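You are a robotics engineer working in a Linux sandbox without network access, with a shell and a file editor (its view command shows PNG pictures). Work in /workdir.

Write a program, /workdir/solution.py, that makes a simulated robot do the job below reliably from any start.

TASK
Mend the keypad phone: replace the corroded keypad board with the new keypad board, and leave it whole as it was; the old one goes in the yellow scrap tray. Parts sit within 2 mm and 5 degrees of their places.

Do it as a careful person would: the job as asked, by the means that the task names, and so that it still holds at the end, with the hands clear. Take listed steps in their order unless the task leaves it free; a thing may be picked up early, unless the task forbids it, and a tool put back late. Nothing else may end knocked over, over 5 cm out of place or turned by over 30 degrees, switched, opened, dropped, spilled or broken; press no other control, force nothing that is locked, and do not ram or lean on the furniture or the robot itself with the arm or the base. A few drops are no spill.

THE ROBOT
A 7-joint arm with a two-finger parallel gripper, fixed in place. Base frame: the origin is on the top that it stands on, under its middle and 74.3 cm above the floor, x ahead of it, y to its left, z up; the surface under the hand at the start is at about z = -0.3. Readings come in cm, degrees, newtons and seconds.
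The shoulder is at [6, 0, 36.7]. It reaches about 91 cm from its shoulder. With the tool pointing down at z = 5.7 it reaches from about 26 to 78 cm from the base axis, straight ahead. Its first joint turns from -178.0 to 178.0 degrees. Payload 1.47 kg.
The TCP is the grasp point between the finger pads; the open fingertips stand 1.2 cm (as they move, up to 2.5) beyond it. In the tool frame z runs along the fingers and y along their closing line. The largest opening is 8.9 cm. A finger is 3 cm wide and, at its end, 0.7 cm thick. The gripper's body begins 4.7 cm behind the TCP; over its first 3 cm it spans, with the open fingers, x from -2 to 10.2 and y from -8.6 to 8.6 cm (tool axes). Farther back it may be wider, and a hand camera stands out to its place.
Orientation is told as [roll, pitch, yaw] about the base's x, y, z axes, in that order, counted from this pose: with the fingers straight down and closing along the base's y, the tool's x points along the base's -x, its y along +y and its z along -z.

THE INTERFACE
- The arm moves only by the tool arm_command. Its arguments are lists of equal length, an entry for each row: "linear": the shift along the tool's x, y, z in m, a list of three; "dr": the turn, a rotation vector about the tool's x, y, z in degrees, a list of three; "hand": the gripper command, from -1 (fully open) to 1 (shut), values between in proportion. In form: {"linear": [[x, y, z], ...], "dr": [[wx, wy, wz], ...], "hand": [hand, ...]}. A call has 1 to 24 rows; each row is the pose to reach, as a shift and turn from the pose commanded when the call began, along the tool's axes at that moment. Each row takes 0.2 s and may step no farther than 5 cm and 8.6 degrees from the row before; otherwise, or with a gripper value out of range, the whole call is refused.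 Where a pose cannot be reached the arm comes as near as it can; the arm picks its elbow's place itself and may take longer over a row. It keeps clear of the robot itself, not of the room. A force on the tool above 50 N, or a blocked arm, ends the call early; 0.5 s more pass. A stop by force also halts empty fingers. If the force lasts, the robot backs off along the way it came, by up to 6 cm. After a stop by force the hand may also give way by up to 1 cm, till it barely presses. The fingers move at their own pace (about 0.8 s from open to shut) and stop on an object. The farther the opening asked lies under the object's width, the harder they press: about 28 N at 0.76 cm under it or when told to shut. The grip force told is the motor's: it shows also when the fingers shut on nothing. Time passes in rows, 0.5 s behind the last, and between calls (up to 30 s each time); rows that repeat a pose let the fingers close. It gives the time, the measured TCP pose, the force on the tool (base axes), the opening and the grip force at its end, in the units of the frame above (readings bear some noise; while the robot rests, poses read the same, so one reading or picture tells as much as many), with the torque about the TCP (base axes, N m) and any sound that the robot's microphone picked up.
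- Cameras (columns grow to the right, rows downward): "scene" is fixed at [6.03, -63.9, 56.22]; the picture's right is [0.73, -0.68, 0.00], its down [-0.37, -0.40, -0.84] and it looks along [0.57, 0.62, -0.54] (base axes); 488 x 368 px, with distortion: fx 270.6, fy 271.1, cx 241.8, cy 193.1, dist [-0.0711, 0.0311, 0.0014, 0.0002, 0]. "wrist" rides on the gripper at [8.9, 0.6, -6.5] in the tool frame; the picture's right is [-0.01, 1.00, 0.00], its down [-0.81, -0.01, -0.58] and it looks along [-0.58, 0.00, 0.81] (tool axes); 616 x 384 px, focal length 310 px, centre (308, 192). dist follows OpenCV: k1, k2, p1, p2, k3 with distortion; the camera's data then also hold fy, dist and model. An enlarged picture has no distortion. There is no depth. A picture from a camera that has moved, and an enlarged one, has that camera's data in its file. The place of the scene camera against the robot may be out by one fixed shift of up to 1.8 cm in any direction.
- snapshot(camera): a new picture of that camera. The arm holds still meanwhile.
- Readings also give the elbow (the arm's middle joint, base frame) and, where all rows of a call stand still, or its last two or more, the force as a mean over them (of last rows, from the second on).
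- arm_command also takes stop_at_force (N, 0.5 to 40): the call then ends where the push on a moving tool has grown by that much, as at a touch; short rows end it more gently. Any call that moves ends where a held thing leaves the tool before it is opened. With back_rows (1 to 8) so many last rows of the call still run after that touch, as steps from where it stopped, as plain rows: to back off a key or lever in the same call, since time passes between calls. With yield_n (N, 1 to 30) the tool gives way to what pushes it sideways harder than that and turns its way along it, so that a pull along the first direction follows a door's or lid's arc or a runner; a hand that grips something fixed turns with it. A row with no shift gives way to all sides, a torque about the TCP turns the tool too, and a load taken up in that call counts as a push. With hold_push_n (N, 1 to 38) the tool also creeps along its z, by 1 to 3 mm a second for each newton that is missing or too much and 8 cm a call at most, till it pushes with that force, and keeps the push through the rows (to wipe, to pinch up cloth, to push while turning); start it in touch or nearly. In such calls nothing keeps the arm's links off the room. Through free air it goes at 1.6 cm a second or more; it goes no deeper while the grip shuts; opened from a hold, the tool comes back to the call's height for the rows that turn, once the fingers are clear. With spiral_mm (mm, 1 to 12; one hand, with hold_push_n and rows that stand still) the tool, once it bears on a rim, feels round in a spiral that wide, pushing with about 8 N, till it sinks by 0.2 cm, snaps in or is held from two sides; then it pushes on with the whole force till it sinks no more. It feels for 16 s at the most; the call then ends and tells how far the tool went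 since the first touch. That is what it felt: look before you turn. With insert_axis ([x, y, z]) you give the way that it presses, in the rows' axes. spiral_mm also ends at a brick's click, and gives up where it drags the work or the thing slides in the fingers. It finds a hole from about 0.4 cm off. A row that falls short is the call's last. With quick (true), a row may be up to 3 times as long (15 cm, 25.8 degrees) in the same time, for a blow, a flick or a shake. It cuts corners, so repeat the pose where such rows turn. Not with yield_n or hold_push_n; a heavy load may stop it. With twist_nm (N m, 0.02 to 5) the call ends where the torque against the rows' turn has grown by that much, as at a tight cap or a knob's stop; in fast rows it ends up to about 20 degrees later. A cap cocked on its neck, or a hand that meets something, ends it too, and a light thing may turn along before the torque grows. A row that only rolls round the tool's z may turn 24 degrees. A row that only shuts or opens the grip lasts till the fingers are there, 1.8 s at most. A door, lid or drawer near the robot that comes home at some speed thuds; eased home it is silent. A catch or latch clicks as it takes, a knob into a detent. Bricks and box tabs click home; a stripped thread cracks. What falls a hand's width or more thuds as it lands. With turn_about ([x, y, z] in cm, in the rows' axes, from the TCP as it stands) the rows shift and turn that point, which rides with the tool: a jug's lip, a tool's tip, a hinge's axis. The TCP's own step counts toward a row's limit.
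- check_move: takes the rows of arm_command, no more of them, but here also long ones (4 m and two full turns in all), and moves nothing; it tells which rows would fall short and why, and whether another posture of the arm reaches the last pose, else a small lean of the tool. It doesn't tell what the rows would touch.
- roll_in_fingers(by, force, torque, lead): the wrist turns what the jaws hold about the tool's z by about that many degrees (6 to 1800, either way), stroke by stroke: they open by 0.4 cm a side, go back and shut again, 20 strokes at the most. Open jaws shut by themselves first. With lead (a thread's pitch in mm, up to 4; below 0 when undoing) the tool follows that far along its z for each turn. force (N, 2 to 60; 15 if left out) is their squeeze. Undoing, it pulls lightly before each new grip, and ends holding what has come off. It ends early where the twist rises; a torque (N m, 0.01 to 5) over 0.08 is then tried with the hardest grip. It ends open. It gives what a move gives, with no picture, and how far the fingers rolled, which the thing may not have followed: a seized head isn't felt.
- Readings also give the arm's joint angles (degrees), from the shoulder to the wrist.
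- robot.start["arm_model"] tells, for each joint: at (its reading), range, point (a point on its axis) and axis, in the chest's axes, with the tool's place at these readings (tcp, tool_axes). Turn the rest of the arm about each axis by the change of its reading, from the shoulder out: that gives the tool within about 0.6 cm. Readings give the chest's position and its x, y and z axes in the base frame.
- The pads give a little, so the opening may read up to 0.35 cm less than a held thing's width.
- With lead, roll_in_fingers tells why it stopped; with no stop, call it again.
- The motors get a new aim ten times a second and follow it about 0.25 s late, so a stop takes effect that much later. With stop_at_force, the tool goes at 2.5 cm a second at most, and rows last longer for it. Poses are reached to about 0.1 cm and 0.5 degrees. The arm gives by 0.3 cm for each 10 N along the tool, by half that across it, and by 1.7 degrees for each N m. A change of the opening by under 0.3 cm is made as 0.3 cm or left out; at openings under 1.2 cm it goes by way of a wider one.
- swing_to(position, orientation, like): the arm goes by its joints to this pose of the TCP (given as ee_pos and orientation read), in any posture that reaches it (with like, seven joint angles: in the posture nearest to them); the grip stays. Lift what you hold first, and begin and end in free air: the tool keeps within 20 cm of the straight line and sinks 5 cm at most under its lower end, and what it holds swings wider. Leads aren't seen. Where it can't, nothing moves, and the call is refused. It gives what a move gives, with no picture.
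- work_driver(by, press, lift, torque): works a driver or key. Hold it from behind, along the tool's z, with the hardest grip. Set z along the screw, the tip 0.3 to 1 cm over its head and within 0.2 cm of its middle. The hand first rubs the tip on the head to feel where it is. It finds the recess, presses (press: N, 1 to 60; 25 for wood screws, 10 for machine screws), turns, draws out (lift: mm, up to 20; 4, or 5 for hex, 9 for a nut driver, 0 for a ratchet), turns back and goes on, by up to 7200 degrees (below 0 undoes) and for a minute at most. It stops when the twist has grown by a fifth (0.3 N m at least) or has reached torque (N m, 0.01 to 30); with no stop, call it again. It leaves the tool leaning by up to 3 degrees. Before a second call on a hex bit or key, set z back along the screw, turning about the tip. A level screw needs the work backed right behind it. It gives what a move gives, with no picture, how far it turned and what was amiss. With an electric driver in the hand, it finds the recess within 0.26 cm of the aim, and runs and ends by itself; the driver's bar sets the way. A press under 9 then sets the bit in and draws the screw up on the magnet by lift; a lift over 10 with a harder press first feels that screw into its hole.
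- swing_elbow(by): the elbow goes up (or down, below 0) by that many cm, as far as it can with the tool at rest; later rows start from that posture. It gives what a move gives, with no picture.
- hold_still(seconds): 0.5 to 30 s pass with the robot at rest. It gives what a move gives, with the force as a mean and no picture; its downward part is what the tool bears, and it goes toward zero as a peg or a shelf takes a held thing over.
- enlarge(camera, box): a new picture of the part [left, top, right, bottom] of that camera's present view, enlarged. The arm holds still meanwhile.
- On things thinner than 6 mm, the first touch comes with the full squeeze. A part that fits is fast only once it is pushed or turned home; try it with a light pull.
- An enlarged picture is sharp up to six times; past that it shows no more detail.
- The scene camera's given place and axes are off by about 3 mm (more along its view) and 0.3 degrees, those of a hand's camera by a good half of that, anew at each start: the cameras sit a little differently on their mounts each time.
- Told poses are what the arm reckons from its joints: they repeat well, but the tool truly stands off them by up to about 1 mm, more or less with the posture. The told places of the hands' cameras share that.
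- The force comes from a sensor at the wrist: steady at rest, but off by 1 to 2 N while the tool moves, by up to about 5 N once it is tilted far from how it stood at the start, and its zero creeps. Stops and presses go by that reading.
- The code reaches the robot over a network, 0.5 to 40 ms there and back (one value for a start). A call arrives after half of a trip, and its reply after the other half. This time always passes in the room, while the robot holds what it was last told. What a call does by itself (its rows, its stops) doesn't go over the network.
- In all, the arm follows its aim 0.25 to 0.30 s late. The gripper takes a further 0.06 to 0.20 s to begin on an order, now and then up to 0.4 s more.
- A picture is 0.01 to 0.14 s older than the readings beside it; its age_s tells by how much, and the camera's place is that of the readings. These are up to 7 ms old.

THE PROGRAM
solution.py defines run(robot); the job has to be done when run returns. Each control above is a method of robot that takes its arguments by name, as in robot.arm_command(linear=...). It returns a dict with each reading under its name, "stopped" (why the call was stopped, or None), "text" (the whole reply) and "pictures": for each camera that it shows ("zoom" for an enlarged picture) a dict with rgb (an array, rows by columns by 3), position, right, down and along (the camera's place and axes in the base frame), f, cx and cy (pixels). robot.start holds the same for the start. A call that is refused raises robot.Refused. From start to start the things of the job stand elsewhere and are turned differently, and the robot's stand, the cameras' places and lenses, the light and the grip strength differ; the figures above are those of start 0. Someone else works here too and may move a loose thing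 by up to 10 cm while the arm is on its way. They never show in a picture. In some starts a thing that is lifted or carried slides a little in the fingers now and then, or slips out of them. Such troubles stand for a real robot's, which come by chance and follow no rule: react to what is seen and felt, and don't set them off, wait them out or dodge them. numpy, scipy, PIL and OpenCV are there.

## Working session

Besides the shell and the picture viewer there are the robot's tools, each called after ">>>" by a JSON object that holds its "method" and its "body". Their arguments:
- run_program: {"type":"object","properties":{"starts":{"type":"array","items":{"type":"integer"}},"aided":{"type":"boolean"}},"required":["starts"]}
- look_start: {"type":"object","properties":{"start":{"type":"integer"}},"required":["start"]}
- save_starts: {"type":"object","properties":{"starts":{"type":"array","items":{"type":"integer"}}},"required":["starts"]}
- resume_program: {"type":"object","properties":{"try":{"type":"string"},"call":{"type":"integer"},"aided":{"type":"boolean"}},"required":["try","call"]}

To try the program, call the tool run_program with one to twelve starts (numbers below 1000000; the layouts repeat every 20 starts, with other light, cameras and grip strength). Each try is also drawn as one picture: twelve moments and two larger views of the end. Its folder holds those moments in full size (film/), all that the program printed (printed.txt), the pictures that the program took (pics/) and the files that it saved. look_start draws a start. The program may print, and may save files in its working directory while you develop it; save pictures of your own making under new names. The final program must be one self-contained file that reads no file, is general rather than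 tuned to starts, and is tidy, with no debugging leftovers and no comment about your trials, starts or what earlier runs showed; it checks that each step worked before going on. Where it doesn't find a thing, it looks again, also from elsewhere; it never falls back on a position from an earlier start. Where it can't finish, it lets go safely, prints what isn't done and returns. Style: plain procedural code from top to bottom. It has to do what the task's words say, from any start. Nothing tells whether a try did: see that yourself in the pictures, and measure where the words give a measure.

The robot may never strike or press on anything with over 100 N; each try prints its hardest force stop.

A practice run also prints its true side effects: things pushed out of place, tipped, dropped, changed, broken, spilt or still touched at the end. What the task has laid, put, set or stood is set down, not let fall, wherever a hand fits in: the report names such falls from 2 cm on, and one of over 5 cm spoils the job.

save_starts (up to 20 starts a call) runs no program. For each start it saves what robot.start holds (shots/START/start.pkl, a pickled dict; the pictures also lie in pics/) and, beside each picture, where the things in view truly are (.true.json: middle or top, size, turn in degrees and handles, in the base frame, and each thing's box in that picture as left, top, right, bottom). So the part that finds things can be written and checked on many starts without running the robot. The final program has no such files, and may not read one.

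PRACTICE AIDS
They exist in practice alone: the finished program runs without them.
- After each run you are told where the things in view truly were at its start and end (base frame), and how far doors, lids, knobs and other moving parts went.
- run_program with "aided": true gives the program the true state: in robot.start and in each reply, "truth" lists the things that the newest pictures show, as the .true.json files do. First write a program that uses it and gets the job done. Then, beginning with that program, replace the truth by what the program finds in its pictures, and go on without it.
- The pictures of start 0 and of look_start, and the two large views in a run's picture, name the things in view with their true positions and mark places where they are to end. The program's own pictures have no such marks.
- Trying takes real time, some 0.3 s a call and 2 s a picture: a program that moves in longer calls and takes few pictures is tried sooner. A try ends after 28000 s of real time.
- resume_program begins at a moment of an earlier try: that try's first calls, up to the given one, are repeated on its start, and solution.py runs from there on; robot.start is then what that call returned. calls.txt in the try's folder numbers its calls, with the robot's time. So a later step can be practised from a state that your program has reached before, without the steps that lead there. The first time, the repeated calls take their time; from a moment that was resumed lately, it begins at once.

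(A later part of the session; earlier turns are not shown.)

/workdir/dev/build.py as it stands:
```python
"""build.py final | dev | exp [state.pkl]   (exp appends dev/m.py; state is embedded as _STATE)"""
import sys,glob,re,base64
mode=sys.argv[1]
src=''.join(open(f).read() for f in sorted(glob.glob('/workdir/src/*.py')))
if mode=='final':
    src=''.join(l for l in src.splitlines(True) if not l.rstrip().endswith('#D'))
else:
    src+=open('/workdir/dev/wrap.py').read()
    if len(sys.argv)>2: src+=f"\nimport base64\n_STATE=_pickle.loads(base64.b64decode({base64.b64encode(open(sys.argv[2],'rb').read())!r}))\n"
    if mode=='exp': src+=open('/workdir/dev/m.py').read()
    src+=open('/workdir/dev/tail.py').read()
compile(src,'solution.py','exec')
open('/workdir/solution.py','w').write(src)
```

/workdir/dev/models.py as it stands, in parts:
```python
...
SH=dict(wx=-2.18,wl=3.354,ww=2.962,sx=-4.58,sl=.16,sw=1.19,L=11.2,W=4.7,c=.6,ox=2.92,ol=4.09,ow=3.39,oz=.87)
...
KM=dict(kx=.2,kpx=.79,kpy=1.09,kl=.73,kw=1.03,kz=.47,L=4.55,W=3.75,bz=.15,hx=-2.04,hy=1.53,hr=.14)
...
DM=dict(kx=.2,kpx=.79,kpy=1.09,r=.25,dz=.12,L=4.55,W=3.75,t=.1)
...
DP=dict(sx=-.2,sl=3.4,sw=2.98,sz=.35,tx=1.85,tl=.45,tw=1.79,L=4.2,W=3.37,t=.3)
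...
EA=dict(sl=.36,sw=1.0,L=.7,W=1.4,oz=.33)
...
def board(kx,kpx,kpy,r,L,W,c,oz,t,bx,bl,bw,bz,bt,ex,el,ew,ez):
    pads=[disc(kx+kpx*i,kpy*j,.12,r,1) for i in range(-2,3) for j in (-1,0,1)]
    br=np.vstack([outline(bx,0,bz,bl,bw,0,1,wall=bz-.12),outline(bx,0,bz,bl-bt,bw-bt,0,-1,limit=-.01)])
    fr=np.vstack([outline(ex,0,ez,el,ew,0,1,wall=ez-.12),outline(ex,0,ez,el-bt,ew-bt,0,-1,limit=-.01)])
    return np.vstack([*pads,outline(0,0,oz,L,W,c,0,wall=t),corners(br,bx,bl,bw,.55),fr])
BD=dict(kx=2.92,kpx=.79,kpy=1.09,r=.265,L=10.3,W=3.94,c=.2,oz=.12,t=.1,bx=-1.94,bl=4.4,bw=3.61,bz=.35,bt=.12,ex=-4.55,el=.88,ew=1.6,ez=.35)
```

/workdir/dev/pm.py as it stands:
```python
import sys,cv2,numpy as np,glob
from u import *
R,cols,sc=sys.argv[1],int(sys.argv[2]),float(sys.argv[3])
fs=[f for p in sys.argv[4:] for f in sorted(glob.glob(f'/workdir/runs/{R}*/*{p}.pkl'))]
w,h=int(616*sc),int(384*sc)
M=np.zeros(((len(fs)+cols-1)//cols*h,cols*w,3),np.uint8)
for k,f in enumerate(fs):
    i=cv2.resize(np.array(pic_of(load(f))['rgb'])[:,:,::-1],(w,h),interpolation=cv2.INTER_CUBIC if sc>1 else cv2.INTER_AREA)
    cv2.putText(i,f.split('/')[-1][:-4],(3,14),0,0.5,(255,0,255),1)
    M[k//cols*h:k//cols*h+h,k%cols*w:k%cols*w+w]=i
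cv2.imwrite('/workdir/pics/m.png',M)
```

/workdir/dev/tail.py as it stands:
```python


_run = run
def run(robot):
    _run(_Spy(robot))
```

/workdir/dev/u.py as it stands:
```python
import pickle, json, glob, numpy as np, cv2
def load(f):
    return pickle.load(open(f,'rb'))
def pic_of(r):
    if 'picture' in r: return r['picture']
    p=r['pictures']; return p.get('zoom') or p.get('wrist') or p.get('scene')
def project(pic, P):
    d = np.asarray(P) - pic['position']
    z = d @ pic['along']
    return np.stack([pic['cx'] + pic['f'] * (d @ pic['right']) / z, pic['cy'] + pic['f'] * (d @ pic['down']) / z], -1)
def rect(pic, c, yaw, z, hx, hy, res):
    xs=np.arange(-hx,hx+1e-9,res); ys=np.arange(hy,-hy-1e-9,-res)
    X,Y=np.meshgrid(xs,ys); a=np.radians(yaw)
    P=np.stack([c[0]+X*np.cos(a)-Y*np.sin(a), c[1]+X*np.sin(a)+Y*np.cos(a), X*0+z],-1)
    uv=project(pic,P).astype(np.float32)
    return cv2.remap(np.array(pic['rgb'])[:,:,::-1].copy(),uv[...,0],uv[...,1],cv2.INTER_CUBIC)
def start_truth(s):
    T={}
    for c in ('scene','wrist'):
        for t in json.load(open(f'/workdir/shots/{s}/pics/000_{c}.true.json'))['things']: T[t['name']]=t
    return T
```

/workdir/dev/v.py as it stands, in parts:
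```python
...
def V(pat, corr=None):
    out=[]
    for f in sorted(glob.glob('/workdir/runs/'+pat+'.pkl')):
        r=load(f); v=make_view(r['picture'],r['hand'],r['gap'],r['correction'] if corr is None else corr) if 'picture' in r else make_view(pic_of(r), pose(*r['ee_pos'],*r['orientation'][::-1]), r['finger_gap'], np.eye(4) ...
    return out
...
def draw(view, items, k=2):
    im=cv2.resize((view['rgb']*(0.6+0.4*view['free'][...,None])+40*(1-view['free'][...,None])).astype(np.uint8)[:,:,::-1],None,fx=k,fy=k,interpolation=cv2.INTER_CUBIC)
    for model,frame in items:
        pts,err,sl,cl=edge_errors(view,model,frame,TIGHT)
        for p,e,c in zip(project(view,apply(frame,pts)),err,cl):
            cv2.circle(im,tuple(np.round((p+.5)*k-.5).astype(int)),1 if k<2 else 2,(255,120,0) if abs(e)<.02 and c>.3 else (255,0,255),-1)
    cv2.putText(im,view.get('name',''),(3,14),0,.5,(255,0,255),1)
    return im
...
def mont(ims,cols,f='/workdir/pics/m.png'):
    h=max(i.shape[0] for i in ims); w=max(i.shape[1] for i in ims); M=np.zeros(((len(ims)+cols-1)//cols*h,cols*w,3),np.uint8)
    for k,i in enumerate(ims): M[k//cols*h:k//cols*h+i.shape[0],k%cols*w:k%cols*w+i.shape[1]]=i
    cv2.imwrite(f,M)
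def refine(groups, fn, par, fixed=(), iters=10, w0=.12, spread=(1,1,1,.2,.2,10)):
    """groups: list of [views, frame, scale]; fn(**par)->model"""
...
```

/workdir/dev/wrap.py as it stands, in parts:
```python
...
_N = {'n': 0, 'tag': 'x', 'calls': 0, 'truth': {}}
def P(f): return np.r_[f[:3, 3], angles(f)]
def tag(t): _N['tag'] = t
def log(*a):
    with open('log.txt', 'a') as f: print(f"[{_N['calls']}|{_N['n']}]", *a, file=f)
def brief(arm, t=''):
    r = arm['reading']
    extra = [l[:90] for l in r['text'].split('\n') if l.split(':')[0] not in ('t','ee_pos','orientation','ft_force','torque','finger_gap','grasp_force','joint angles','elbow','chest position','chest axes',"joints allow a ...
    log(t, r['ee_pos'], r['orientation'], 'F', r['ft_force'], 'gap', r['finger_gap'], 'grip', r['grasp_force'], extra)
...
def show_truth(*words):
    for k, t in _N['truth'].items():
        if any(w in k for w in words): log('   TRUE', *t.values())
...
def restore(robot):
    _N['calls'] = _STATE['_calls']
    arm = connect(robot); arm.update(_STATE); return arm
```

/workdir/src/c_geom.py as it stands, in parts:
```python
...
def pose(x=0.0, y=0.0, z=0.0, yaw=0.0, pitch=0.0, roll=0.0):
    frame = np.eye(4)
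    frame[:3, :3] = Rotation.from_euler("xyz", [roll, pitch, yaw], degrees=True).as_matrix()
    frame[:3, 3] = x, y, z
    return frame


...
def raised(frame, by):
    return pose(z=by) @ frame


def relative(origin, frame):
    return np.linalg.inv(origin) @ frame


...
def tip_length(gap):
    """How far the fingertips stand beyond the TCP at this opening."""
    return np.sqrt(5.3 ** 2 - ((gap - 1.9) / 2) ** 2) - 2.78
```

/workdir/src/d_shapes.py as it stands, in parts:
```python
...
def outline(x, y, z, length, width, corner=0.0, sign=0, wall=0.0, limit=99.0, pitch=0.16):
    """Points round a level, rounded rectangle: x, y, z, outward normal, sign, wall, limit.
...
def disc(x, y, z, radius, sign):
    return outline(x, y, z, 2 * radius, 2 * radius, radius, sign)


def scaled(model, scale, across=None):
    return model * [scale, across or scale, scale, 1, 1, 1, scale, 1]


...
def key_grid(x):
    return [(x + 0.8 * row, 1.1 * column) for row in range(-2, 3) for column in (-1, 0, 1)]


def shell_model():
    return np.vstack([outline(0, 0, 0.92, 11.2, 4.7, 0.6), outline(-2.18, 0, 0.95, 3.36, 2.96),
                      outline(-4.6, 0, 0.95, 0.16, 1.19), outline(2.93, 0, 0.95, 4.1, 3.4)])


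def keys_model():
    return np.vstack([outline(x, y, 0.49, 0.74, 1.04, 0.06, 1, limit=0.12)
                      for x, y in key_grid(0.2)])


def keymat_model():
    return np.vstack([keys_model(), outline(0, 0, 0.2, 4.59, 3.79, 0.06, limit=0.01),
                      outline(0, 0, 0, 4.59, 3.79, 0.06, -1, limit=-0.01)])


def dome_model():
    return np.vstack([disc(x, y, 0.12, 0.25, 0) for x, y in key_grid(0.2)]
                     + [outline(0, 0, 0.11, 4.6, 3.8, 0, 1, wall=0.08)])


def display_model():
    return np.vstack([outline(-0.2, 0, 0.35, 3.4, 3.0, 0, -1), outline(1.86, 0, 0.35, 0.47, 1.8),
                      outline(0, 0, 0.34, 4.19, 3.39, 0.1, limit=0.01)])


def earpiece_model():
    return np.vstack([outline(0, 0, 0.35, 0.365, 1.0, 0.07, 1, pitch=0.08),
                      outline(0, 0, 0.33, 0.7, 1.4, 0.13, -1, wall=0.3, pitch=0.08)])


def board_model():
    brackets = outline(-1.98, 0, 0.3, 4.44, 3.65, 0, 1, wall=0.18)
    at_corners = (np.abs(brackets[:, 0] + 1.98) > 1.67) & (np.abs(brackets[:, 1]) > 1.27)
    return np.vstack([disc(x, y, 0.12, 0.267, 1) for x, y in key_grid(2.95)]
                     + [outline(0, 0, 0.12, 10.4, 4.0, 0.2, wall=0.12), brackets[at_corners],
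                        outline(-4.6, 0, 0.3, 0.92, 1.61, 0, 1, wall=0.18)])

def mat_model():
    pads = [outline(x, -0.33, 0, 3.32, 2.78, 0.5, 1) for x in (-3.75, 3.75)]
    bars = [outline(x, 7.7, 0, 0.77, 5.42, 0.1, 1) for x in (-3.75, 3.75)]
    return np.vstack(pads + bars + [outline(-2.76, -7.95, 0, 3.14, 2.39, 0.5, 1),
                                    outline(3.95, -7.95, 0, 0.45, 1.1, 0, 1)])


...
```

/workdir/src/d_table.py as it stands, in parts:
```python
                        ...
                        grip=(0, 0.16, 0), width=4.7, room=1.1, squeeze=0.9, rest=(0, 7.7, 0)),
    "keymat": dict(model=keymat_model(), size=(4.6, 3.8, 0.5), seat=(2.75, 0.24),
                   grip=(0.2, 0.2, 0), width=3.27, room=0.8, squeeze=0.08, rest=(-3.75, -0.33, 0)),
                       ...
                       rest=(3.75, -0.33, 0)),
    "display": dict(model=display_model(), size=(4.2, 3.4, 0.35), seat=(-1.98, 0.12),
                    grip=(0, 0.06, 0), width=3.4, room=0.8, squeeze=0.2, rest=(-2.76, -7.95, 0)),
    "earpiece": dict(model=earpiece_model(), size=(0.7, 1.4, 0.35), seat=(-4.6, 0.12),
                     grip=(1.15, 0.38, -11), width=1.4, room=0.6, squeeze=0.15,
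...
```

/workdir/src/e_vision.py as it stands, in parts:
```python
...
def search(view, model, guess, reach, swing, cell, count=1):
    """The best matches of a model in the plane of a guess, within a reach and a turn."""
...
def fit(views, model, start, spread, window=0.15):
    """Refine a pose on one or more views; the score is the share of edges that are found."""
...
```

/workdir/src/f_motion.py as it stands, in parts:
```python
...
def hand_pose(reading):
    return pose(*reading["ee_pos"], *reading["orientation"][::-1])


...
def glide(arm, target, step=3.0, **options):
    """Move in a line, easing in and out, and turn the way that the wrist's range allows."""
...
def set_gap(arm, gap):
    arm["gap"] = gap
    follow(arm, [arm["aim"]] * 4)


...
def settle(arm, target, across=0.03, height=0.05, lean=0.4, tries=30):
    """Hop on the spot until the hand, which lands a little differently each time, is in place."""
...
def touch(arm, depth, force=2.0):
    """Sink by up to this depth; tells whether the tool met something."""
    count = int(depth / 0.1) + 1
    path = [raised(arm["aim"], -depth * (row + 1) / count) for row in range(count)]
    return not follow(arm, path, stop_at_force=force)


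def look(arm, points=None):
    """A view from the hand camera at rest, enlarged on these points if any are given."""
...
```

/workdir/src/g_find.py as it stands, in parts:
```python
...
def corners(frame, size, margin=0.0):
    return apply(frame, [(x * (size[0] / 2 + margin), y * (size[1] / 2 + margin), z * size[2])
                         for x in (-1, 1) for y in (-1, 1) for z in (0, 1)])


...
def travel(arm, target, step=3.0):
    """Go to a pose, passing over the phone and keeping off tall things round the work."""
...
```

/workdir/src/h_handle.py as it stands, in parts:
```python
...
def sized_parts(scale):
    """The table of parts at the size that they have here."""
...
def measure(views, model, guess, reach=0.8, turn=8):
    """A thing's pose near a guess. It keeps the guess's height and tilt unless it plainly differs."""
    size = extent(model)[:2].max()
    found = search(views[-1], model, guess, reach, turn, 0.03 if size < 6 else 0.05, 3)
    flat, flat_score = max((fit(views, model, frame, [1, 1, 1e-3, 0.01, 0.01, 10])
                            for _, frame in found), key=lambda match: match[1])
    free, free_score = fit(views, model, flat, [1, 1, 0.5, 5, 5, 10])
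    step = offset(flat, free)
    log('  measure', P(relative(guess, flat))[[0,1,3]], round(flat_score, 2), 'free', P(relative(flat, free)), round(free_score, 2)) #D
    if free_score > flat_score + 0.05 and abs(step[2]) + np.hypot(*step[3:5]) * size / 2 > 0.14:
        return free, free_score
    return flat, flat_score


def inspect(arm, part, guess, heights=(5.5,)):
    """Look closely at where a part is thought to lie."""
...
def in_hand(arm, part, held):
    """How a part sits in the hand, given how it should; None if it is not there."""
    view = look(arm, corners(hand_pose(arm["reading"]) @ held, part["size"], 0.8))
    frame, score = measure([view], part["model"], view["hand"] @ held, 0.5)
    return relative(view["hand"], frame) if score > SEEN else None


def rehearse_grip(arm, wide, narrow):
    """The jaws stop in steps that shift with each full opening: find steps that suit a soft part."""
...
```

```bash
cd /workdir/dev && cat > t5.py <<'EOF'
from models import *
st=load(glob.glob('/workdir/runs/022*/state_display*')[0]); s=st['scale']; f=st['phone']; c=st['correction']; print(P(f),s)
def go(vs,fn,par,g,fixed=()):
    G=[[vs,g,s]]; par=refine(G,fn,par,fixed,spread=(1,1,1,.1,.1,10),w0=.1); print('   REL',P(relative(f,G[0][1]))/[s,s,s,1,1,1])
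go(V('021*/0[01]?_phone',c)[3:],shell,SH,f@pose(z=.05))
go(V('022*/*keymat_orb'),keymat,KM,f@pose(2.75*s,0,.54*s),('kz',))
go(V('022*/*sheet_orb'),dome,DM,f@pose(2.75*s,0,.42*s))
go(V('022*/*display_orb'),display,DP,f@pose(-1.98*s,0,.42*s))
go(V('022*/*earpiece_orb'),ear,EA,f@pose(-4.6*s,0,.42*s))
go(V('022*/*earpiece_orb')+V('022*/*sheet_orb'),lambda **k:board(**k)[180:],BD,f@pose(0,0,.3*s))
EOF
python t5.py
```

```text
[  50.975   11.966    1.771 -131.609    0.       0.   ] 1.0492149784801932
wx=-2.198, wl=3.378, ww=2.976, sx=-4.647, sl=0.163, sw=1.190, L=11.191, W=4.700, c=0.530, ox=2.912, ol=4.005, ow=3.373, oz=0.889
 pose [  50.972   11.963    1.804 -131.612   -0.01    -0.037]
    005_phone [-0.007  0.007 -0.025] 0.92
    006_phone [ 0.003 -0.002  0.031] 0.88
    007_phone [-0.024 -0.017  0.026] 0.91
    008_phone [ 0.005  0.002 -0.007] 0.96
    009_phone [-0.002  0.001 -0.042] 0.92
    010_phone [0.005 0.001 0.024] 0.91
    011_phone [ 0.037 -0.004  0.01 ] 0.92
   REL [ 0.004 -0.001  0.032 -0.003 -0.01  -0.037]
kx=0.258, kpx=0.801, kpy=1.101, kl=0.747, kw=1.033, kz=0.470, L=4.554, W=3.803, bz=0.160, hx=-2.056, hy=1.541, hr=0.100
 pose [  49.081    9.853    2.275 -131.607    0.01    -0.009]
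    008_keymat_orb [0.004 0.    0.036] 0.86
    009_keymat_orb [ 0.001 -0.005 -0.   ] 0.82
    010_keymat_orb [-0.035  0.009  0.02 ] 0.84
    011_keymat_orb [-0.001  0.033 -0.01 ] 0.92
   REL [ 2.704 -0.012  0.48   0.002  0.01  -0.009]
kx=0.190, kpx=0.800, kpy=1.101, r=0.250, dz=0.166, L=4.606, W=3.820, t=0.001
 pose [  49.068    9.782    2.133 -131.555   -0.017    0.023]
    016_sheet_orb [ 0.012 -0.005  0.029] 0.95
    017_sheet_orb [ 0.005 -0.009  0.016] 0.8
    018_sheet_orb [-0.012  0.004  0.005] 0.84
    019_sheet_orb [-0.006  0.006  0.045] 0.89
   REL [ 2.763  0.023  0.345  0.054 -0.017  0.023]
sx=-0.203, sl=3.398, sw=3.000, sz=0.357, tx=1.862, tl=0.496, tw=1.809, L=4.232, W=3.396, t=0.300
 pose [  52.373   13.505    2.182 -131.624   -0.008    0.017]
    020_display_orb [ 0.024  0.002 -0.016] 0.84
    021_display_orb [ 0.002 -0.02   0.033] 0.9
    022_display_orb [-0.021  0.004  0.006] 0.8
    023_display_orb [-0.001  0.001 -0.031] 0.96
   REL [-1.981  0.022  0.391 -0.015 -0.008  0.017]
sl=0.366, sw=1.002, L=0.700, W=1.423, oz=0.307
 pose [  54.213   15.571    2.185 -131.105    0.002    0.   ]
    028_earpiece_orb [ 0.012 -0.003  0.13 ] 0.72
    029_earpiece_orb [ 0.001 -0.043 -0.359] 0.87
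    030_earpiece_orb [-0.008  0.005  0.166] 0.69
    031_earpiece_orb [-0.001 -0.    -0.618] 0.95
   REL [-4.618  0.026  0.395  0.504  0.002  0.   ]
kx=2.920, kpx=0.790, kpy=1.090, r=0.265, L=10.362, W=4.001, c=0.178, oz=0.098, t=-0.019, bx=-2.002, bl=4.422, bw=3.668, bz=0.301, bt=0.060, ex=-4.630, el=0.876, ew=1.629, ez=0.244
 pose [  50.977   11.935    2.072 -131.915   -0.023    0.012]
    028_earpiece_orb [0.008 0.028 0.356] 0.89
    029_earpiece_orb [ 0.001 -0.006  0.318] 0.91
    030_earpiece_orb [-0.01   0.027  0.232] 0.91
    031_earpiece_orb [-0.003  0.027  0.29 ] 0.78
    016_sheet_orb [ 0.016 -0.014  0.235] 0.9
    017_sheet_orb [ 0.013 -0.028  0.36 ] 0.93
    018_sheet_orb [-0.016 -0.007  0.26 ] 0.81
    019_sheet_orb [-0.004 -0.012  0.337] 0.93
   REL [ 0.021  0.02   0.287 -0.307 -0.023  0.012]
```

```bash
cd /workdir/dev && cat > t5.py <<'EOF'
from models import *
import io,contextlib
st=load(glob.glob('/workdir/runs/022*/state_display*')[0]); s=st['scale']; f=st['phone']; c=st['correction']; m=st['mat']; ims=[]
def go(G,fn,par,fixed=()):
    b=io.StringIO()
    with contextlib.redirect_stdout(b): par=refine(G,fn,par,fixed,spread=(1,1,1,.1,.1,10),w0=.1)
    L=b.getvalue().split('\n'); print(L[0],[l.split()[-1] for l in L if l.startswith('    ')]); print('   REL',P(relative(f,G[0][1]))/[s,s,s,1,1,1])
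    for g in G[-2:]: ims.append(draw(g[0][-1],[(scaled(fn(**par),s),g[1])],1))
parts=sized_parts(s)
def held(v,n): return search(v,parts[n]['model'],v['hand']@np.linalg.inv(parts[n]['grip']),.5,3,.03)[0][1]
vs=V('022*/*_shell')
go([[[v],held(v,'front shell')@pose(z=.05),s] for v in vs[1:3]],shell,{**SH,'ox':2.95,'wx':-2.2,'sx':-4.65,'wl':3.38,'ww':2.98},('L','W'))
def keymat(kl,kw,kz,L,W,bz,x0,t):
    return np.vstack([*[outline(x,y,kz,kl,kw,0.06,1,limit=.12) for x,y in key_grid(.2)],outline(x0,0,bz,L,W,.06,0,wall=t)])
vs=V('022*/*_keymat')
go([[V('022*/*keymat_orb'),f@pose(2.76*s,0,.5*s),s]]+[[[v],held(v,'keymat'),s] for v in vs[1:3]]+[[[vs[3]],search(vs[3],parts['keymat']['model'],m@pose(-3.5,-.33,-.07),.5,3,.03)[0][1],s]],keymat,dict(kl=.74,kw=1.04,kz=.45,L=4.6,W=3.8,bz=.14,x0=0,t=.12),('kz',))
vs=V('018*/*new',c)
def board(kx,r,L,W,c,oz,t,bx,bl,bw,bz,ex,el,ew,ez):
    br=outline(bx,0,bz,bl,bw,0,1,wall=bz-.12)
    return np.vstack([*[disc(x,y,.12,r,1) for x,y in key_grid(kx)],outline(0,0,oz,L,W,c,0,wall=t),corners_(br,bx,bl,bw,.55),outline(ex,0,ez,el,ew,0,1,wall=ez-.12)])
corners_=corners
go([[vs,search(vs[1],parts['new board']['model'],pose(39.9,-6.3,.72,-127),.5,3,.03)[0][1],s]],board,dict(kx=2.95,r=.265,L=10.4,W=4,c=.2,oz=.11,t=.1,bx=-2,bl=4.42,bw=3.66,bz=.32,ex=-4.65,el=.9,ew=1.62,ez=.27))
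mont(ims,3)
EOF
python t5.py
```

```text
wx=-2.208, wl=3.380, ww=2.978, sx=-4.655, sl=0.162, sw=1.190, L=11.200, W=4.700, c=0.528, ox=2.942, ol=4.068, ow=3.320, oz=0.876 ['0.91', '0.92']
   REL [-0.003 -0.037  1.305  0.066  0.076  0.003]
kl=0.748, kw=1.040, kz=0.450, L=4.600, W=3.805, bz=0.141, x0=-0.004, t=0.086 ['0.93', '0.85', '0.93', '0.91', '0.72', '0.74', '0.89']
   REL [ 2.763 -0.013  0.497 -0.006  0.011 -0.02 ]
kx=2.941, r=0.265, L=10.367, W=3.989, c=0.219, oz=0.105, t=0.000, bx=-1.980, bl=4.400, bw=3.639, bz=0.319, ex=-4.637, el=0.857, ew=1.598, ez=0.265 ['0.93', '0.85']
   REL [20.007  3.667 -0.999  5.006 -0.004  0.009]
```

View /workdir/pics/m.png

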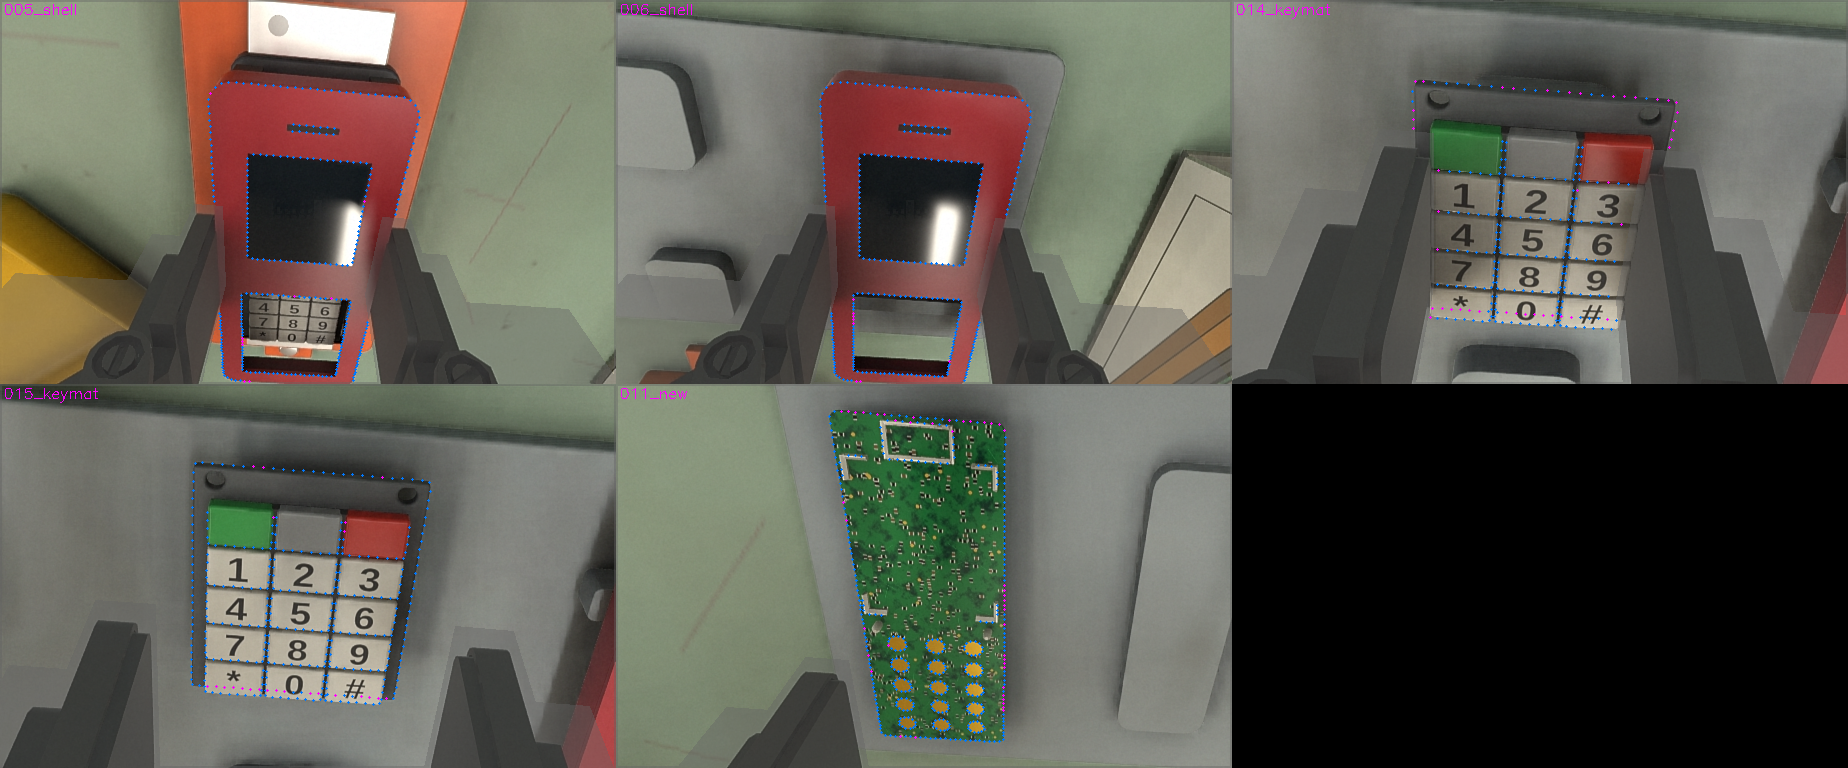

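```bash
cd /workdir && python - <<'EOF'
s=open('src/d_shapes.py').read()
a=s.index('def shell_model('); b=s.index('def mat_model(')
s=s[:a]+'''def shell_model():
    return np.vstack([outline(0, 0, 0.93, 11.2, 4.7, 0.53), outline(-2.2, 0, 0.95, 3.38, 2.98),
                      outline(-4.65, 0, 0.95, 0.16, 1.19), outline(2.94, 0, 0.95, 4.07, 3.36)])


def keymat_model():
    base = outline(0, 0, 0.14, 4.6, 3.8, 0.06, wall=0.09)
    return np.vstack([outline(x, y, 0.45, 0.748, 1.04, 0.06, 1, limit=0.12)
                      for x, y in key_grid(0.2)] + [base[base[:, 0] < 2.0]])


def dome_model():
    return np.vstack([disc(x, y, 0.11, 0.25, 0) for x, y in key_grid(0.2)]
                     + [outline(0, 0, 0.08, 4.6, 3.81, 0, 1, wall=0.04)])


def display_model():
    return np.vstack([outline(-0.2, 0, 0.35, 3.4, 3.0, 0, -1), outline(1.86, 0, 0.35, 0.49, 1.8),
                      outline(0, 0, 0.33, 4.21, 3.4, 0.1, limit=0.01)])


def earpiece_model():
    return np.vstack([outline(0, 0, 0.35, 0.365, 1.0, 0.07, 1, pitch=0.08),
                      outline(0, 0, 0.32, 0.7, 1.41, 0.13, -1, wall=0.28, pitch=0.08)])


def board_model():
    brackets = outline(-2.0, 0, 0.32, 4.42, 3.65, 0, 1, wall=0.2)
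    at_corners = (np.abs(brackets[:, 0] + 2.0) > 1.66) & (np.abs(brackets[:, 1]) > 1.27)
    return np.vstack([disc(x, y, 0.12, 0.265, 1) for x, y in key_grid(2.95)]
                     + [outline(0, 0, 0.1, 10.38, 4.0, 0.2, wall=0.03), brackets[at_corners],
                        outline(-4.64, 0, 0.265, 0.87, 1.61, 0, 1, wall=0.14)])


'''+s[b:]
open('src/d_shapes.py','w').write(s)
s=open('src/d_table.py').read()
s=s.replace("seat=(2.75, 0.24)","seat=(2.75, 0.22)").replace("(-1.98, 0.12)","(-2.0, 0.12)").replace("(-4.6, 0.12)","(-4.64, 0.12)")
open('src/d_table.py','w').write(s)
EOF
cp dev/m.py dev/m_orbit.py
cat > dev/m.py <<'EOF'

def run(robot):
    arm = restore(robot); s = arm['scale']
    parts = arm['parts'] = sized_parts(s)
    board = arm['phone'] @ parts['old board']['seat']
    part = parts['earpiece']; part['turn'] = pose(); tag('ear')
    for dz in (0.09, 0.06, 0.03, 0, -0.03, -0.06):
        f, q = inspect(arm, part, board @ part['seat'])
        wide, narrow = part['width'] + part['room'], part['width'] - part['squeeze']
        set_gap(arm, wide)
        hand = raised(f @ part['grip'], dz)
        settle(arm, raised(hand, 1.0), .05, .1)
        if dz == .09:
            touch(arm, 1.5); log('touch', P(relative(f @ part['grip'], hand_pose(arm['reading'])))); glide(arm, raised(hand, .5))
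        settle(arm, hand, .025, .015); brief(arm, f'settled {dz}')
        set_gap(arm, narrow); brief(arm, 'grip')
        held = relative(hand_pose(arm['reading']), f)
        glide(arm, raised(arm['aim'], 0.6), .15); brief(arm, 'lift')
        h = in_hand(arm, part, held); show_truth('earp')
        settle(arm, raised(hand, .3), .025, .1); touch(arm, .32, 1.5)
        set_gap(arm, wide); glide(arm, raised(arm['aim'], 1.0), .3)
EOF
python dev/build.py exp runs/022*/state_display*.st; ls runs/022*/*.st; tail -2 runs/022*/calls.txt
```

```text
runs/022_start7/state_display_224.st
runs/022_start7/state_keymat_150.st
runs/022_start7/state_shell_90.st
223 372.9 s swing_elbow
224 374.2 s arm_command
```

>>> {"method": "resume_program", "body": {"try": "022_start7", "call": 224, "aided": true}}

```text
start 7: the program ran to its end; ended at 569 s after 179 calls; force stops 0; side effects: the hand isn't clear of kp old board; picture: runs/023_start7/film.png
truly, at the start (base frame, cm): new keypad board middle [39.9, -6.3, 1.0], turned -127.0 degrees; rubber keymat middle [49.1, 9.8, 2.6], turned -132.0 degrees; red front shell middle [51.0, 11.9, 2.3], turned -132.0 degrees; yellow scrap tray top [34.5, 15.0, 0.0], turned 180.0 degrees; yellow scrap tray middle [34.5, 15.0, 0.8], turned 180.0 degrees; circuit board mat middle [42.9, -8.5, 0.2], turned -127.0 degrees; spare parts mat middle [64.4, 25.5, 0.2], turned -132.0 degrees; keypad phone leaflet middle [72.0, -6.0, 13.6], turned -131.0 degrees
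truly, at the end (base frame, cm): new keypad board middle [39.9, -6.3, 1.0], turned -127.0 degrees; oblong earpiece middle [54.2, 15.5, 2.4], turned -132.0 degrees; small display middle [60.1, 32.6, 1.0], turned -132.0 degrees; white dome sheet middle [48.9, 9.7, 2.3], turned -133.0 degrees; rubber keymat middle [66.3, 28.3, 1.1], turned -132.0 degrees; red front shell middle [70.1, 20.3, 1.3], turned -132.0 degrees; corroded keypad board middle [51.0, 11.9, 2.4], turned -132.0 degrees; yellow scrap tray top [34.5, 15.0, 0.0], turned 180.0 degrees; spare parts mat middle [64.4, 25.5, 0.2], turned -132.0 degrees; yellow scrap tray middle [34.5, 15.0, 0.8], turned 180.0 degrees; circuit board mat middle [42.9, -8.5, 0.2], turned -127.0 degrees; keypad phone leaflet middle [72.0, -6.0, 13.6], turned -131.0 degrees; camera bezel middle [73.7, 36.6, 0.9], turned -132.0 degrees; copper heat plate middle [78.3, 32.2, 0.9], turned -132.0 degrees; narrow cover plate middle [81.3, 35.5, 0.9], turned -132.0 degrees; loudspeaker box middle [77.1, 40.4, 1.0], turned -132.0 degrees
```

```bash
cd /workdir && cat runs/023*/log.txt | cut -c1-150; cd dev; python pm.py 023 4 .7 ear
```

```text
[229|2]   measure [ 0.005 -0.002  0.183] 0.83 free [ 0.105  0.01  -0.156 -0.065  1.202  0.057] 0.91
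[235|2] touch [ 0.021  0.048  0.107  0.001  0.198 -0.058]
[250|2] settled 0.09 [53.67, 14.98, 4.99] [-0.1, -9.6, -131.4] F [-1.2, -0.7, 4.9] gap 2.05 grip 0.1 []
[251|2] grip [53.72, 15.01, 5.0] [0.2, -9.6, -131.4] F [0.2, 0.3, 4.7] gap 1.49 grip 16.1 []
[252|2] lift [53.64, 14.99, 5.42] [0.2, -9.8, -131.4] F [0.7, 0.3, 0.7] gap 1.49 grip 16.5 []
[254|3]   measure [ 0.077  0.004 -0.316] 0.93 free [-0.016  0.002  0.015  0.29  -0.408  0.255] 0.94
[254|3]    TRUE oblong earpiece [54.2, 15.5, 2.8] [0.7, 1.5, 0.4] -132.0 1 [2.6, 3.0]
[263|4]   measure [ 0.035 -0.011 -0.066] 0.86 free [-0.135 -0.015  0.175 -0.177  2.392 -0.243] 0.84
[271|4] settled 0.06 [53.72, 15.07, 5.12] [-0.1, -10.9, -131.4] F [0.0, -0.2, 1.3] gap 2.08 grip 0.0 []
[272|4] grip [53.72, 15.07, 5.11] [-0.1, -10.9, -131.4] F [0.0, -0.3, 1.0] gap 1.45 grip 28.0 []
[273|4] lift [53.72, 15.05, 5.67] [-0.1, -10.9, -131.4] F [0.3, -0.4, 0.9] gap 1.45 grip 28.0 []
[275|5]   measure [-0.02  -0.068 -0.286] 0.92 free [ 0.103  0.006 -0.09  -0.292  0.624  0.015] 0.97
[275|5]    TRUE oblong earpiece [54.2, 15.5, 3.0] [0.7, 1.5, 0.4] -132.0 0 [2.8, 3.1]
[292|6]   measure [ 0.035 -0.042  0.158] 0.83 free [ 0.097  0.009 -0.144  0.056  1.25  -0.001] 0.92
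[317|6] settled 0.03 [53.6, 15.0, 4.95] [0.1, -9.6, -131.3] F [0.7, -0.7, 6.6] gap 2.01 grip 0.0 []
[318|6] grip [53.66, 15.03, 4.99] [0.0, -9.6, -131.3] F [0.1, -0.3, 8.6] gap 1.45 grip 14.5 []
[319|6] lift [53.58, 15.01, 5.17] [0.2, -9.7, -131.4] F [4.0, 0.2, 0.2] gap 1.45 grip 15.4 []
[321|7]   measure [-0.015  0.002 -0.214] 0.87 free [-0.135 -0.005  0.118 -0.103 -1.093 -0.035] 0.95
[321|7]    TRUE oblong earpiece [54.1, 15.6, 2.6] [0.7, 1.5, 0.4] -131.0 1 [2.4, 2.8]
[341|8]   measure [0.032 0.033 0.276] 0.87 free [ 0.03   0.004 -0.055 -0.2    1.539  0.266] 0.91
[353|8] settled 0 [53.74, 15.06, 5.06] [0.0, -11.0, -131.3] F [0.1, -0.7, 0.9] gap 2.08 grip 0.1 []
[354|8] grip [53.74, 15.06, 5.06] [0.0, -11.0, -131.3] F [0.1, -0.6, 0.8] gap 1.49 grip 14.9 []
[355|8] lift [53.73, 15.03, 5.63] [0.0, -11.0, -131.3] F [-0.1, -0.5, 0.7] gap 1.49 grip 14.5 []
[357|9]   measure [ 0.007 -0.061 -1.292] 0.87 free [ 0.224  0.01  -0.183  0.827  0.893 -0.137] 0.91
[357|9]    TRUE oblong earpiece [54.2, 15.5, 3.0] [0.7, 1.5, 0.4] -132.0 0 [2.8, 3.1]
[364|10]   measure [ 0.04  -0.005  0.158] 0.9 free [-0.029 -0.001  0.028  0.088  1.812  0.253] 0.92
[370|10] settled -0.03 [53.72, 15.09, 5.04] [-0.2, -11.0, -131.5] F [0.2, -0.5, 0.9] gap 2.08 grip 0.0 []
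[371|10] grip [53.73, 15.07, 5.07] [0.0, -10.9, -131.1] F [1.5, -0.2, 2.8] gap 1.45 grip 16.2 []
[372|10] lift [53.71, 15.08, 5.59] [-0.1, -11.0, -131.1] F [0.5, -0.4, 0.8] gap 1.45 grip 16.3 []
[374|11]   measure [ 0.061 -0.024  0.693] 0.86 free [ 0.146  0.005 -0.125 -0.028  1.028  0.176] 0.94
[374|11]    TRUE oblong earpiece [54.2, 15.6, 2.9] [0.7, 1.5, 0.4] -131.0 0 [2.7, 3.1]
[384|12]   measure [-0.001 -0.001  0.141] 0.89 free [-0.035 -0.001  0.04   0.037  1.856  0.209] 0.92
[395|12] settled -0.06 [53.76, 15.09, 5.0] [0.1, -11.1, -131.5] F [0.8, 0.2, 2.1] gap 2.08 grip 0.3 []
[396|12] grip [53.76, 15.08, 5.01] [0.0, -11.0, -131.5] F [0.5, -0.7, 1.0] gap 1.49 grip 15.5 []
[397|12] lift [53.77, 15.11, 5.53] [0.0, -11.0, -131.5] F [0.4, -0.4, 0.7] gap 1.49 grip 15.9 []
[399|13]   measure [0.129 0.017 0.029] 0.92 free [ 0.095  0.003 -0.082  0.049  0.794  0.11 ] 0.96
[399|13]    TRUE oblong earpiece [54.2, 15.5, 2.9] [0.7, 1.5, 0.4] -132.0 0 [2.8, 3.1]
```

View /workdir/pics/m.png

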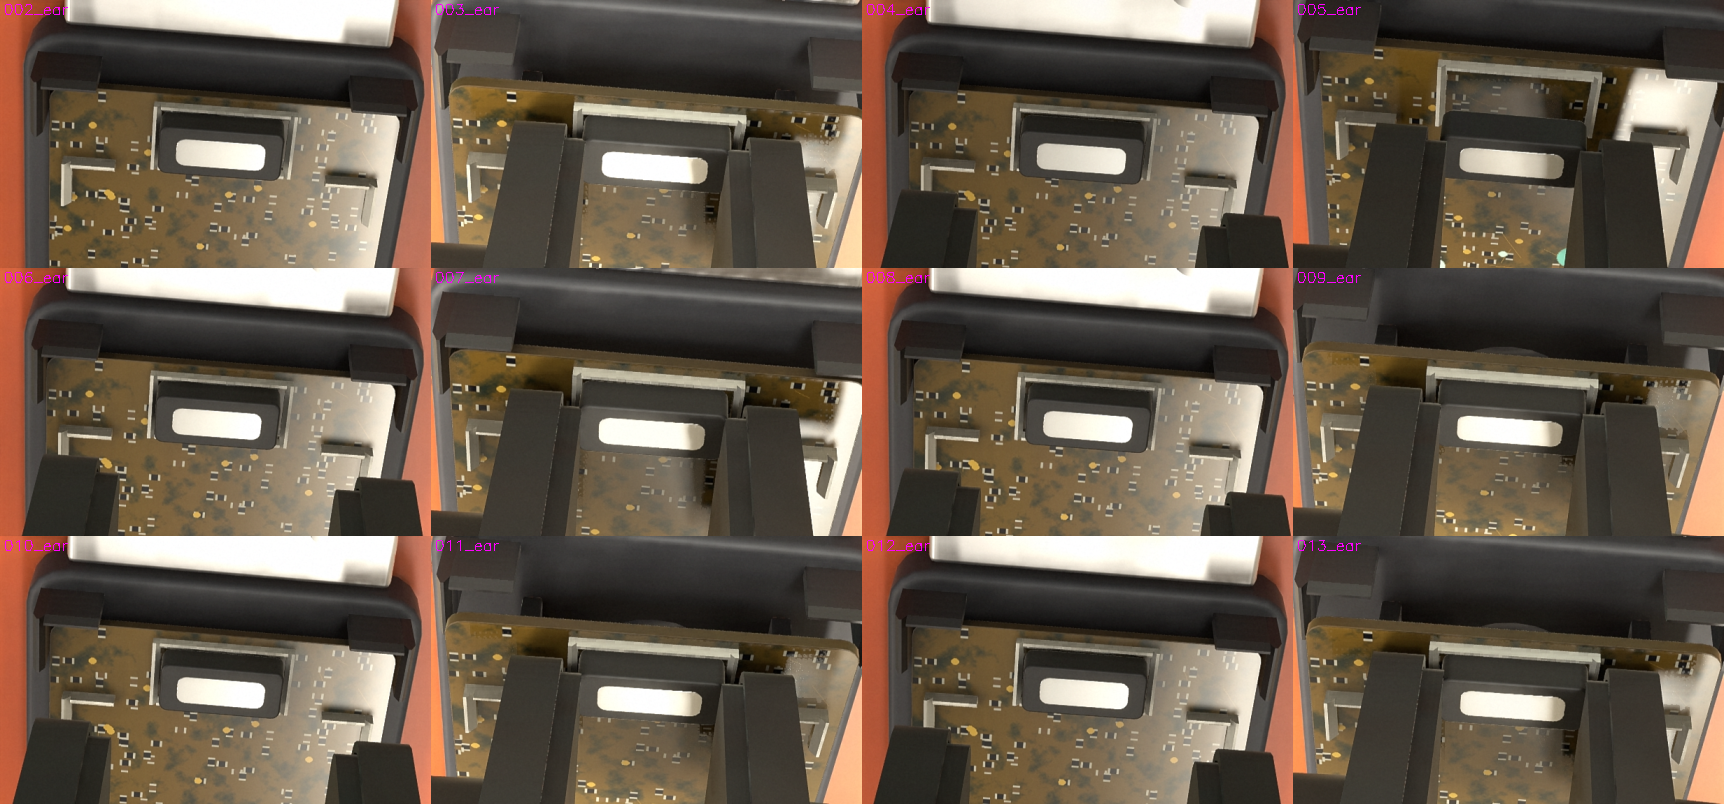

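```bash
cd /workdir && sed -i 's/    if free_score > flat_score + 0.05 and abs/    if size > 2 and free_score > flat_score + 0.05 and abs/' src/h_handle.py && python - <<'EOF'
s=open('dev/m.py').read()
s=s.replace("(0.09, 0.06, 0.03, 0, -0.03, -0.06)","(0.22, 0.19, 0.16, 0.13, 0.10, 0.07, 0.04)").replace("dz == .09","dz >= .19").replace("touch(arm, 1.5); log(","touch(arm, 1.5); brief(arm); log(").replace("show_truth('earp')","show_truth('earp','corr')")
open('dev/m.py','w').write(s)
EOF
python dev/build.py exp runs/022*/state_display*.st
```

```text
(no output)
```

>>> {"method": "resume_program", "body": {"try": "022_start7", "call": 224, "aided": true}}

```text
start 7: the program ran to its end; ended at 563 s after 169 calls; force stops 0; side effects: the hand isn't clear of kp old board; picture: runs/024_start7/film.png
truly, at the start (base frame, cm): new keypad board middle [39.9, -6.3, 1.0], turned -127.0 degrees; rubber keymat middle [49.1, 9.8, 2.6], turned -132.0 degrees; red front shell middle [51.0, 11.9, 2.3], turned -132.0 degrees; yellow scrap tray top [34.5, 15.0, 0.0], turned 180.0 degrees; yellow scrap tray middle [34.5, 15.0, 0.8], turned 180.0 degrees; circuit board mat middle [42.9, -8.5, 0.2], turned -127.0 degrees; spare parts mat middle [64.4, 25.5, 0.2], turned -132.0 degrees; keypad phone leaflet middle [72.0, -6.0, 13.6], turned -131.0 degrees
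truly, at the end (base frame, cm): new keypad board middle [39.9, -6.3, 1.0], turned -127.0 degrees; oblong earpiece middle [54.2, 15.6, 2.4], turned -132.0 degrees; small display middle [60.1, 32.6, 1.0], turned -132.0 degrees; white dome sheet middle [49.1, 9.7, 2.3], turned -131.0 degrees; rubber keymat middle [66.3, 28.3, 1.1], turned -132.0 degrees; red front shell middle [70.1, 20.3, 1.3], turned -132.0 degrees; corroded keypad board middle [51.0, 12.0, 2.4], turned -132.0 degrees; yellow scrap tray top [34.5, 15.0, 0.0], turned 180.0 degrees; spare parts mat middle [64.4, 25.5, 0.2], turned -132.0 degrees; yellow scrap tray middle [34.5, 15.0, 0.8], turned 180.0 degrees; circuit board mat middle [42.9, -8.5, 0.2], turned -127.0 degrees; keypad phone leaflet middle [72.0, -6.0, 13.6], turned -131.0 degrees; camera bezel middle [73.7, 36.6, 0.9], turned -132.0 degrees; copper heat plate middle [78.3, 32.2, 0.9], turned -132.0 degrees; narrow cover plate middle [81.3, 35.5, 0.9], turned -132.0 degrees; loudspeaker box middle [77.1, 40.4, 1.0], turned -132.0 degrees
```

```bash
cd /workdir && cat runs/024*/log.txt | grep -v -e measure -e lift | cut -c1-120
```

```text
[234|2]  [53.73, 15.09, 5.01] [-0.1, -10.7, -131.3] F [0.3, -0.2, 1.3] gap 2.05 grip 0.1 ['stopped in row 16: the force 
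[234|2] touch [ 0.015 -0.017 -0.055  0.18   0.3   -0.065]
[251|2] settled 0.22 [53.72, 15.1, 5.3] [0.2, -11.0, -131.4] F [0.1, -0.2, 0.9] gap 2.05 grip 0.1 []
[252|2] grip [53.72, 15.1, 5.3] [0.1, -11.2, -131.5] F [0.0, -0.3, 0.8] gap 1.32 grip 0.0 []
[255|3]    TRUE oblong earpiece [54.2, 15.6, 2.4] [0.7, 1.5, 0.4] -131.0 0 [2.2, 2.6]
[255|3]    TRUE corroded keypad board [51.0, 11.9, 2.4] [10.9, 4.2, 0.5] -132.0 0 [2.1, 2.6]
[266|4]  [53.77, 15.14, 5.0] [-0.3, -11.2, -130.7] F [0.0, -0.3, 1.3] gap 2.05 grip 0.0 ['stopped in row 15: the force o
[266|4] touch [-0.043  0.002 -0.054 -0.003 -0.2   -0.301]
[272|4] settled 0.19 [53.75, 15.12, 5.25] [0.0, -10.8, -130.7] F [0.1, -0.2, 0.9] gap 2.05 grip 0.1 []
[273|4] grip [53.76, 15.14, 5.25] [0.4, -11.1, -130.8] F [0.4, -0.2, 0.7] gap 1.32 grip 0.0 []
[276|5]    TRUE oblong earpiece [54.2, 15.6, 2.4] [0.7, 1.5, 0.4] -131.0 0 [2.2, 2.6]
[276|5]    TRUE corroded keypad board [51.0, 11.9, 2.4] [10.9, 4.2, 0.5] -132.0 0 [2.1, 2.6]
[298|6] settled 0.16 [53.78, 15.11, 5.23] [0.1, -11.1, -130.5] F [0.1, -0.5, 1.0] gap 2.05 grip 0.2 []
[299|6] grip [53.78, 15.11, 5.23] [0.1, -11.1, -130.5] F [0.0, -0.4, 1.0] gap 1.35 grip 0.5 []
[302|7]    TRUE oblong earpiece [54.2, 15.6, 2.4] [0.7, 1.5, 0.4] -131.0 0 [2.2, 2.6]
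[302|7]    TRUE corroded keypad board [51.0, 11.9, 2.4] [10.9, 4.2, 0.5] -131.0 0 [2.1, 2.6]
[318|8] settled 0.13 [53.75, 15.12, 5.18] [-0.3, -11.2, -130.9] F [0.3, -0.5, 0.9] gap 2.05 grip 0.0 []
[319|8] grip [53.76, 15.12, 5.19] [-0.3, -11.1, -130.9] F [0.2, -0.4, 1.2] gap 1.39 grip 1.3 []
[322|9]    TRUE oblong earpiece [54.2, 15.6, 3.0] [0.7, 1.5, 0.4] -130.0 1 [2.8, 3.1]
[322|9]    TRUE corroded keypad board [51.0, 11.9, 2.4] [10.9, 4.2, 0.5] -131.0 0 [2.1, 2.6]
[335|10] settled 0.1 [53.74, 15.11, 5.15] [0.1, -11.1, -130.8] F [0.1, -0.5, 0.7] gap 2.11 grip 0.1 []
[339|11]    TRUE oblong earpiece [54.2, 15.6, 3.0] [0.7, 1.5, 0.4] -131.0 0 [2.8, 3.1]
[339|11]    TRUE corroded keypad board [51.0, 11.9, 2.4] [10.9, 4.2, 0.5] -131.0 0 [2.1, 2.6]
[354|12] settled 0.07 [53.73, 15.08, 5.12] [0.1, -11.1, -130.6] F [0.1, -0.5, 1.0] gap 2.11 grip 0.0 []
[355|12] grip [53.72, 15.07, 5.11] [0.1, -11.1, -130.6] F [0.0, -0.6, 1.1] gap 1.45 grip 27.6 []
[358|13]    TRUE oblong earpiece [54.2, 15.5, 3.1] [0.7, 1.5, 0.4] -131.0 0 [2.9, 3.2]
[358|13]    TRUE corroded keypad board [51.0, 11.9, 2.4] [10.9, 4.2, 0.5] -131.0 0 [2.1, 2.6]
[385|14] settled 0.04 [53.69, 15.09, 5.11] [0.0, -11.0, -131.3] F [0.5, -0.6, 0.7] gap 2.01 grip 0.0 []
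[386|14] grip [53.72, 15.08, 5.07] [0.0, -11.0, -131.3] F [0.1, -0.2, 1.1] gap 1.45 grip 17.6 []
[389|15]    TRUE oblong earpiece [54.2, 15.6, 3.0] [0.7, 1.5, 0.4] -131.0 0 [2.9, 3.2]
[389|15]    TRUE corroded keypad board [51.0, 12.0, 2.7] [10.9, 4.2, 0.5] -131.0 3 [2.1, 3.2]
```

```bash
cd /workdir && cat > dev/m.py <<'EOF'

def run(robot):
    arm = restore(robot); s = arm['scale']
    parts = arm['parts'] = sized_parts(s)
    board = arm['phone'] @ parts['old board']['seat']
    part = parts['dome sheet']; part['turn'] = pose(); tag('dome')
    f = board @ part['seat']; bm = parts['old board']['model'][180:]
    for sq in (0.05, 0.11):
      wide, narrow = part['width'] + part['room'], part['width'] - sq
      travel(arm, raised(f, 4)); rehearse_grip(arm, wide, narrow); set_gap(arm, wide)
      for tipz in (0.0, -0.02, -0.04, -0.06, -0.08, -0.11, -0.15) * 2:
        hand = raised(f @ pose(.1), tipz + tip_length(part['width']))
        glide(arm, raised(hand, .6), .5)
        v = look(arm, corners(f, part['size'], 1.2))
        b, q = fit([v], bm, board, [.02, 1, 1e-3, .01, .01, 1], .1); d, q2 = fit([v], part['model'], f, [1, 1, 1e-3, .01, .01, 10], .15)
        settle(arm, hand, .025, .015, .15, 40); r0 = arm['reading']
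        set_gap(arm, narrow); r1 = arm['reading']
        glide(arm, raised(arm['aim'], 0.33 + max(0, -tipz-.06)), .1); r2 = arm['reading']
        look(arm, corners(f, part['size'], .5)); T = _N['truth']
        rel = lambda r: P(relative(raised(b @ part['seat'], tip_length(part['width'])), hand_pose(r)))[[1,2,3,4,5]]
        log(tipz, P(relative(board, b))[[1,3]], P(relative(b, d))[[1,3]], 'H', rel(r0), rel(r1)[[1,4]], r1['ft_force'][2], r1['finger_gap'], r1['grasp_force'], r2['grasp_force'], T['white dome sheet']['foot_top_z'], T['corroded keypad board']['foot_top_z'])
        glide(arm, raised(hand, .1), .2); set_gap(arm, wide)
EOF
python dev/build.py exp runs/022*/state_keymat*.st
```

```text
(no output)
```

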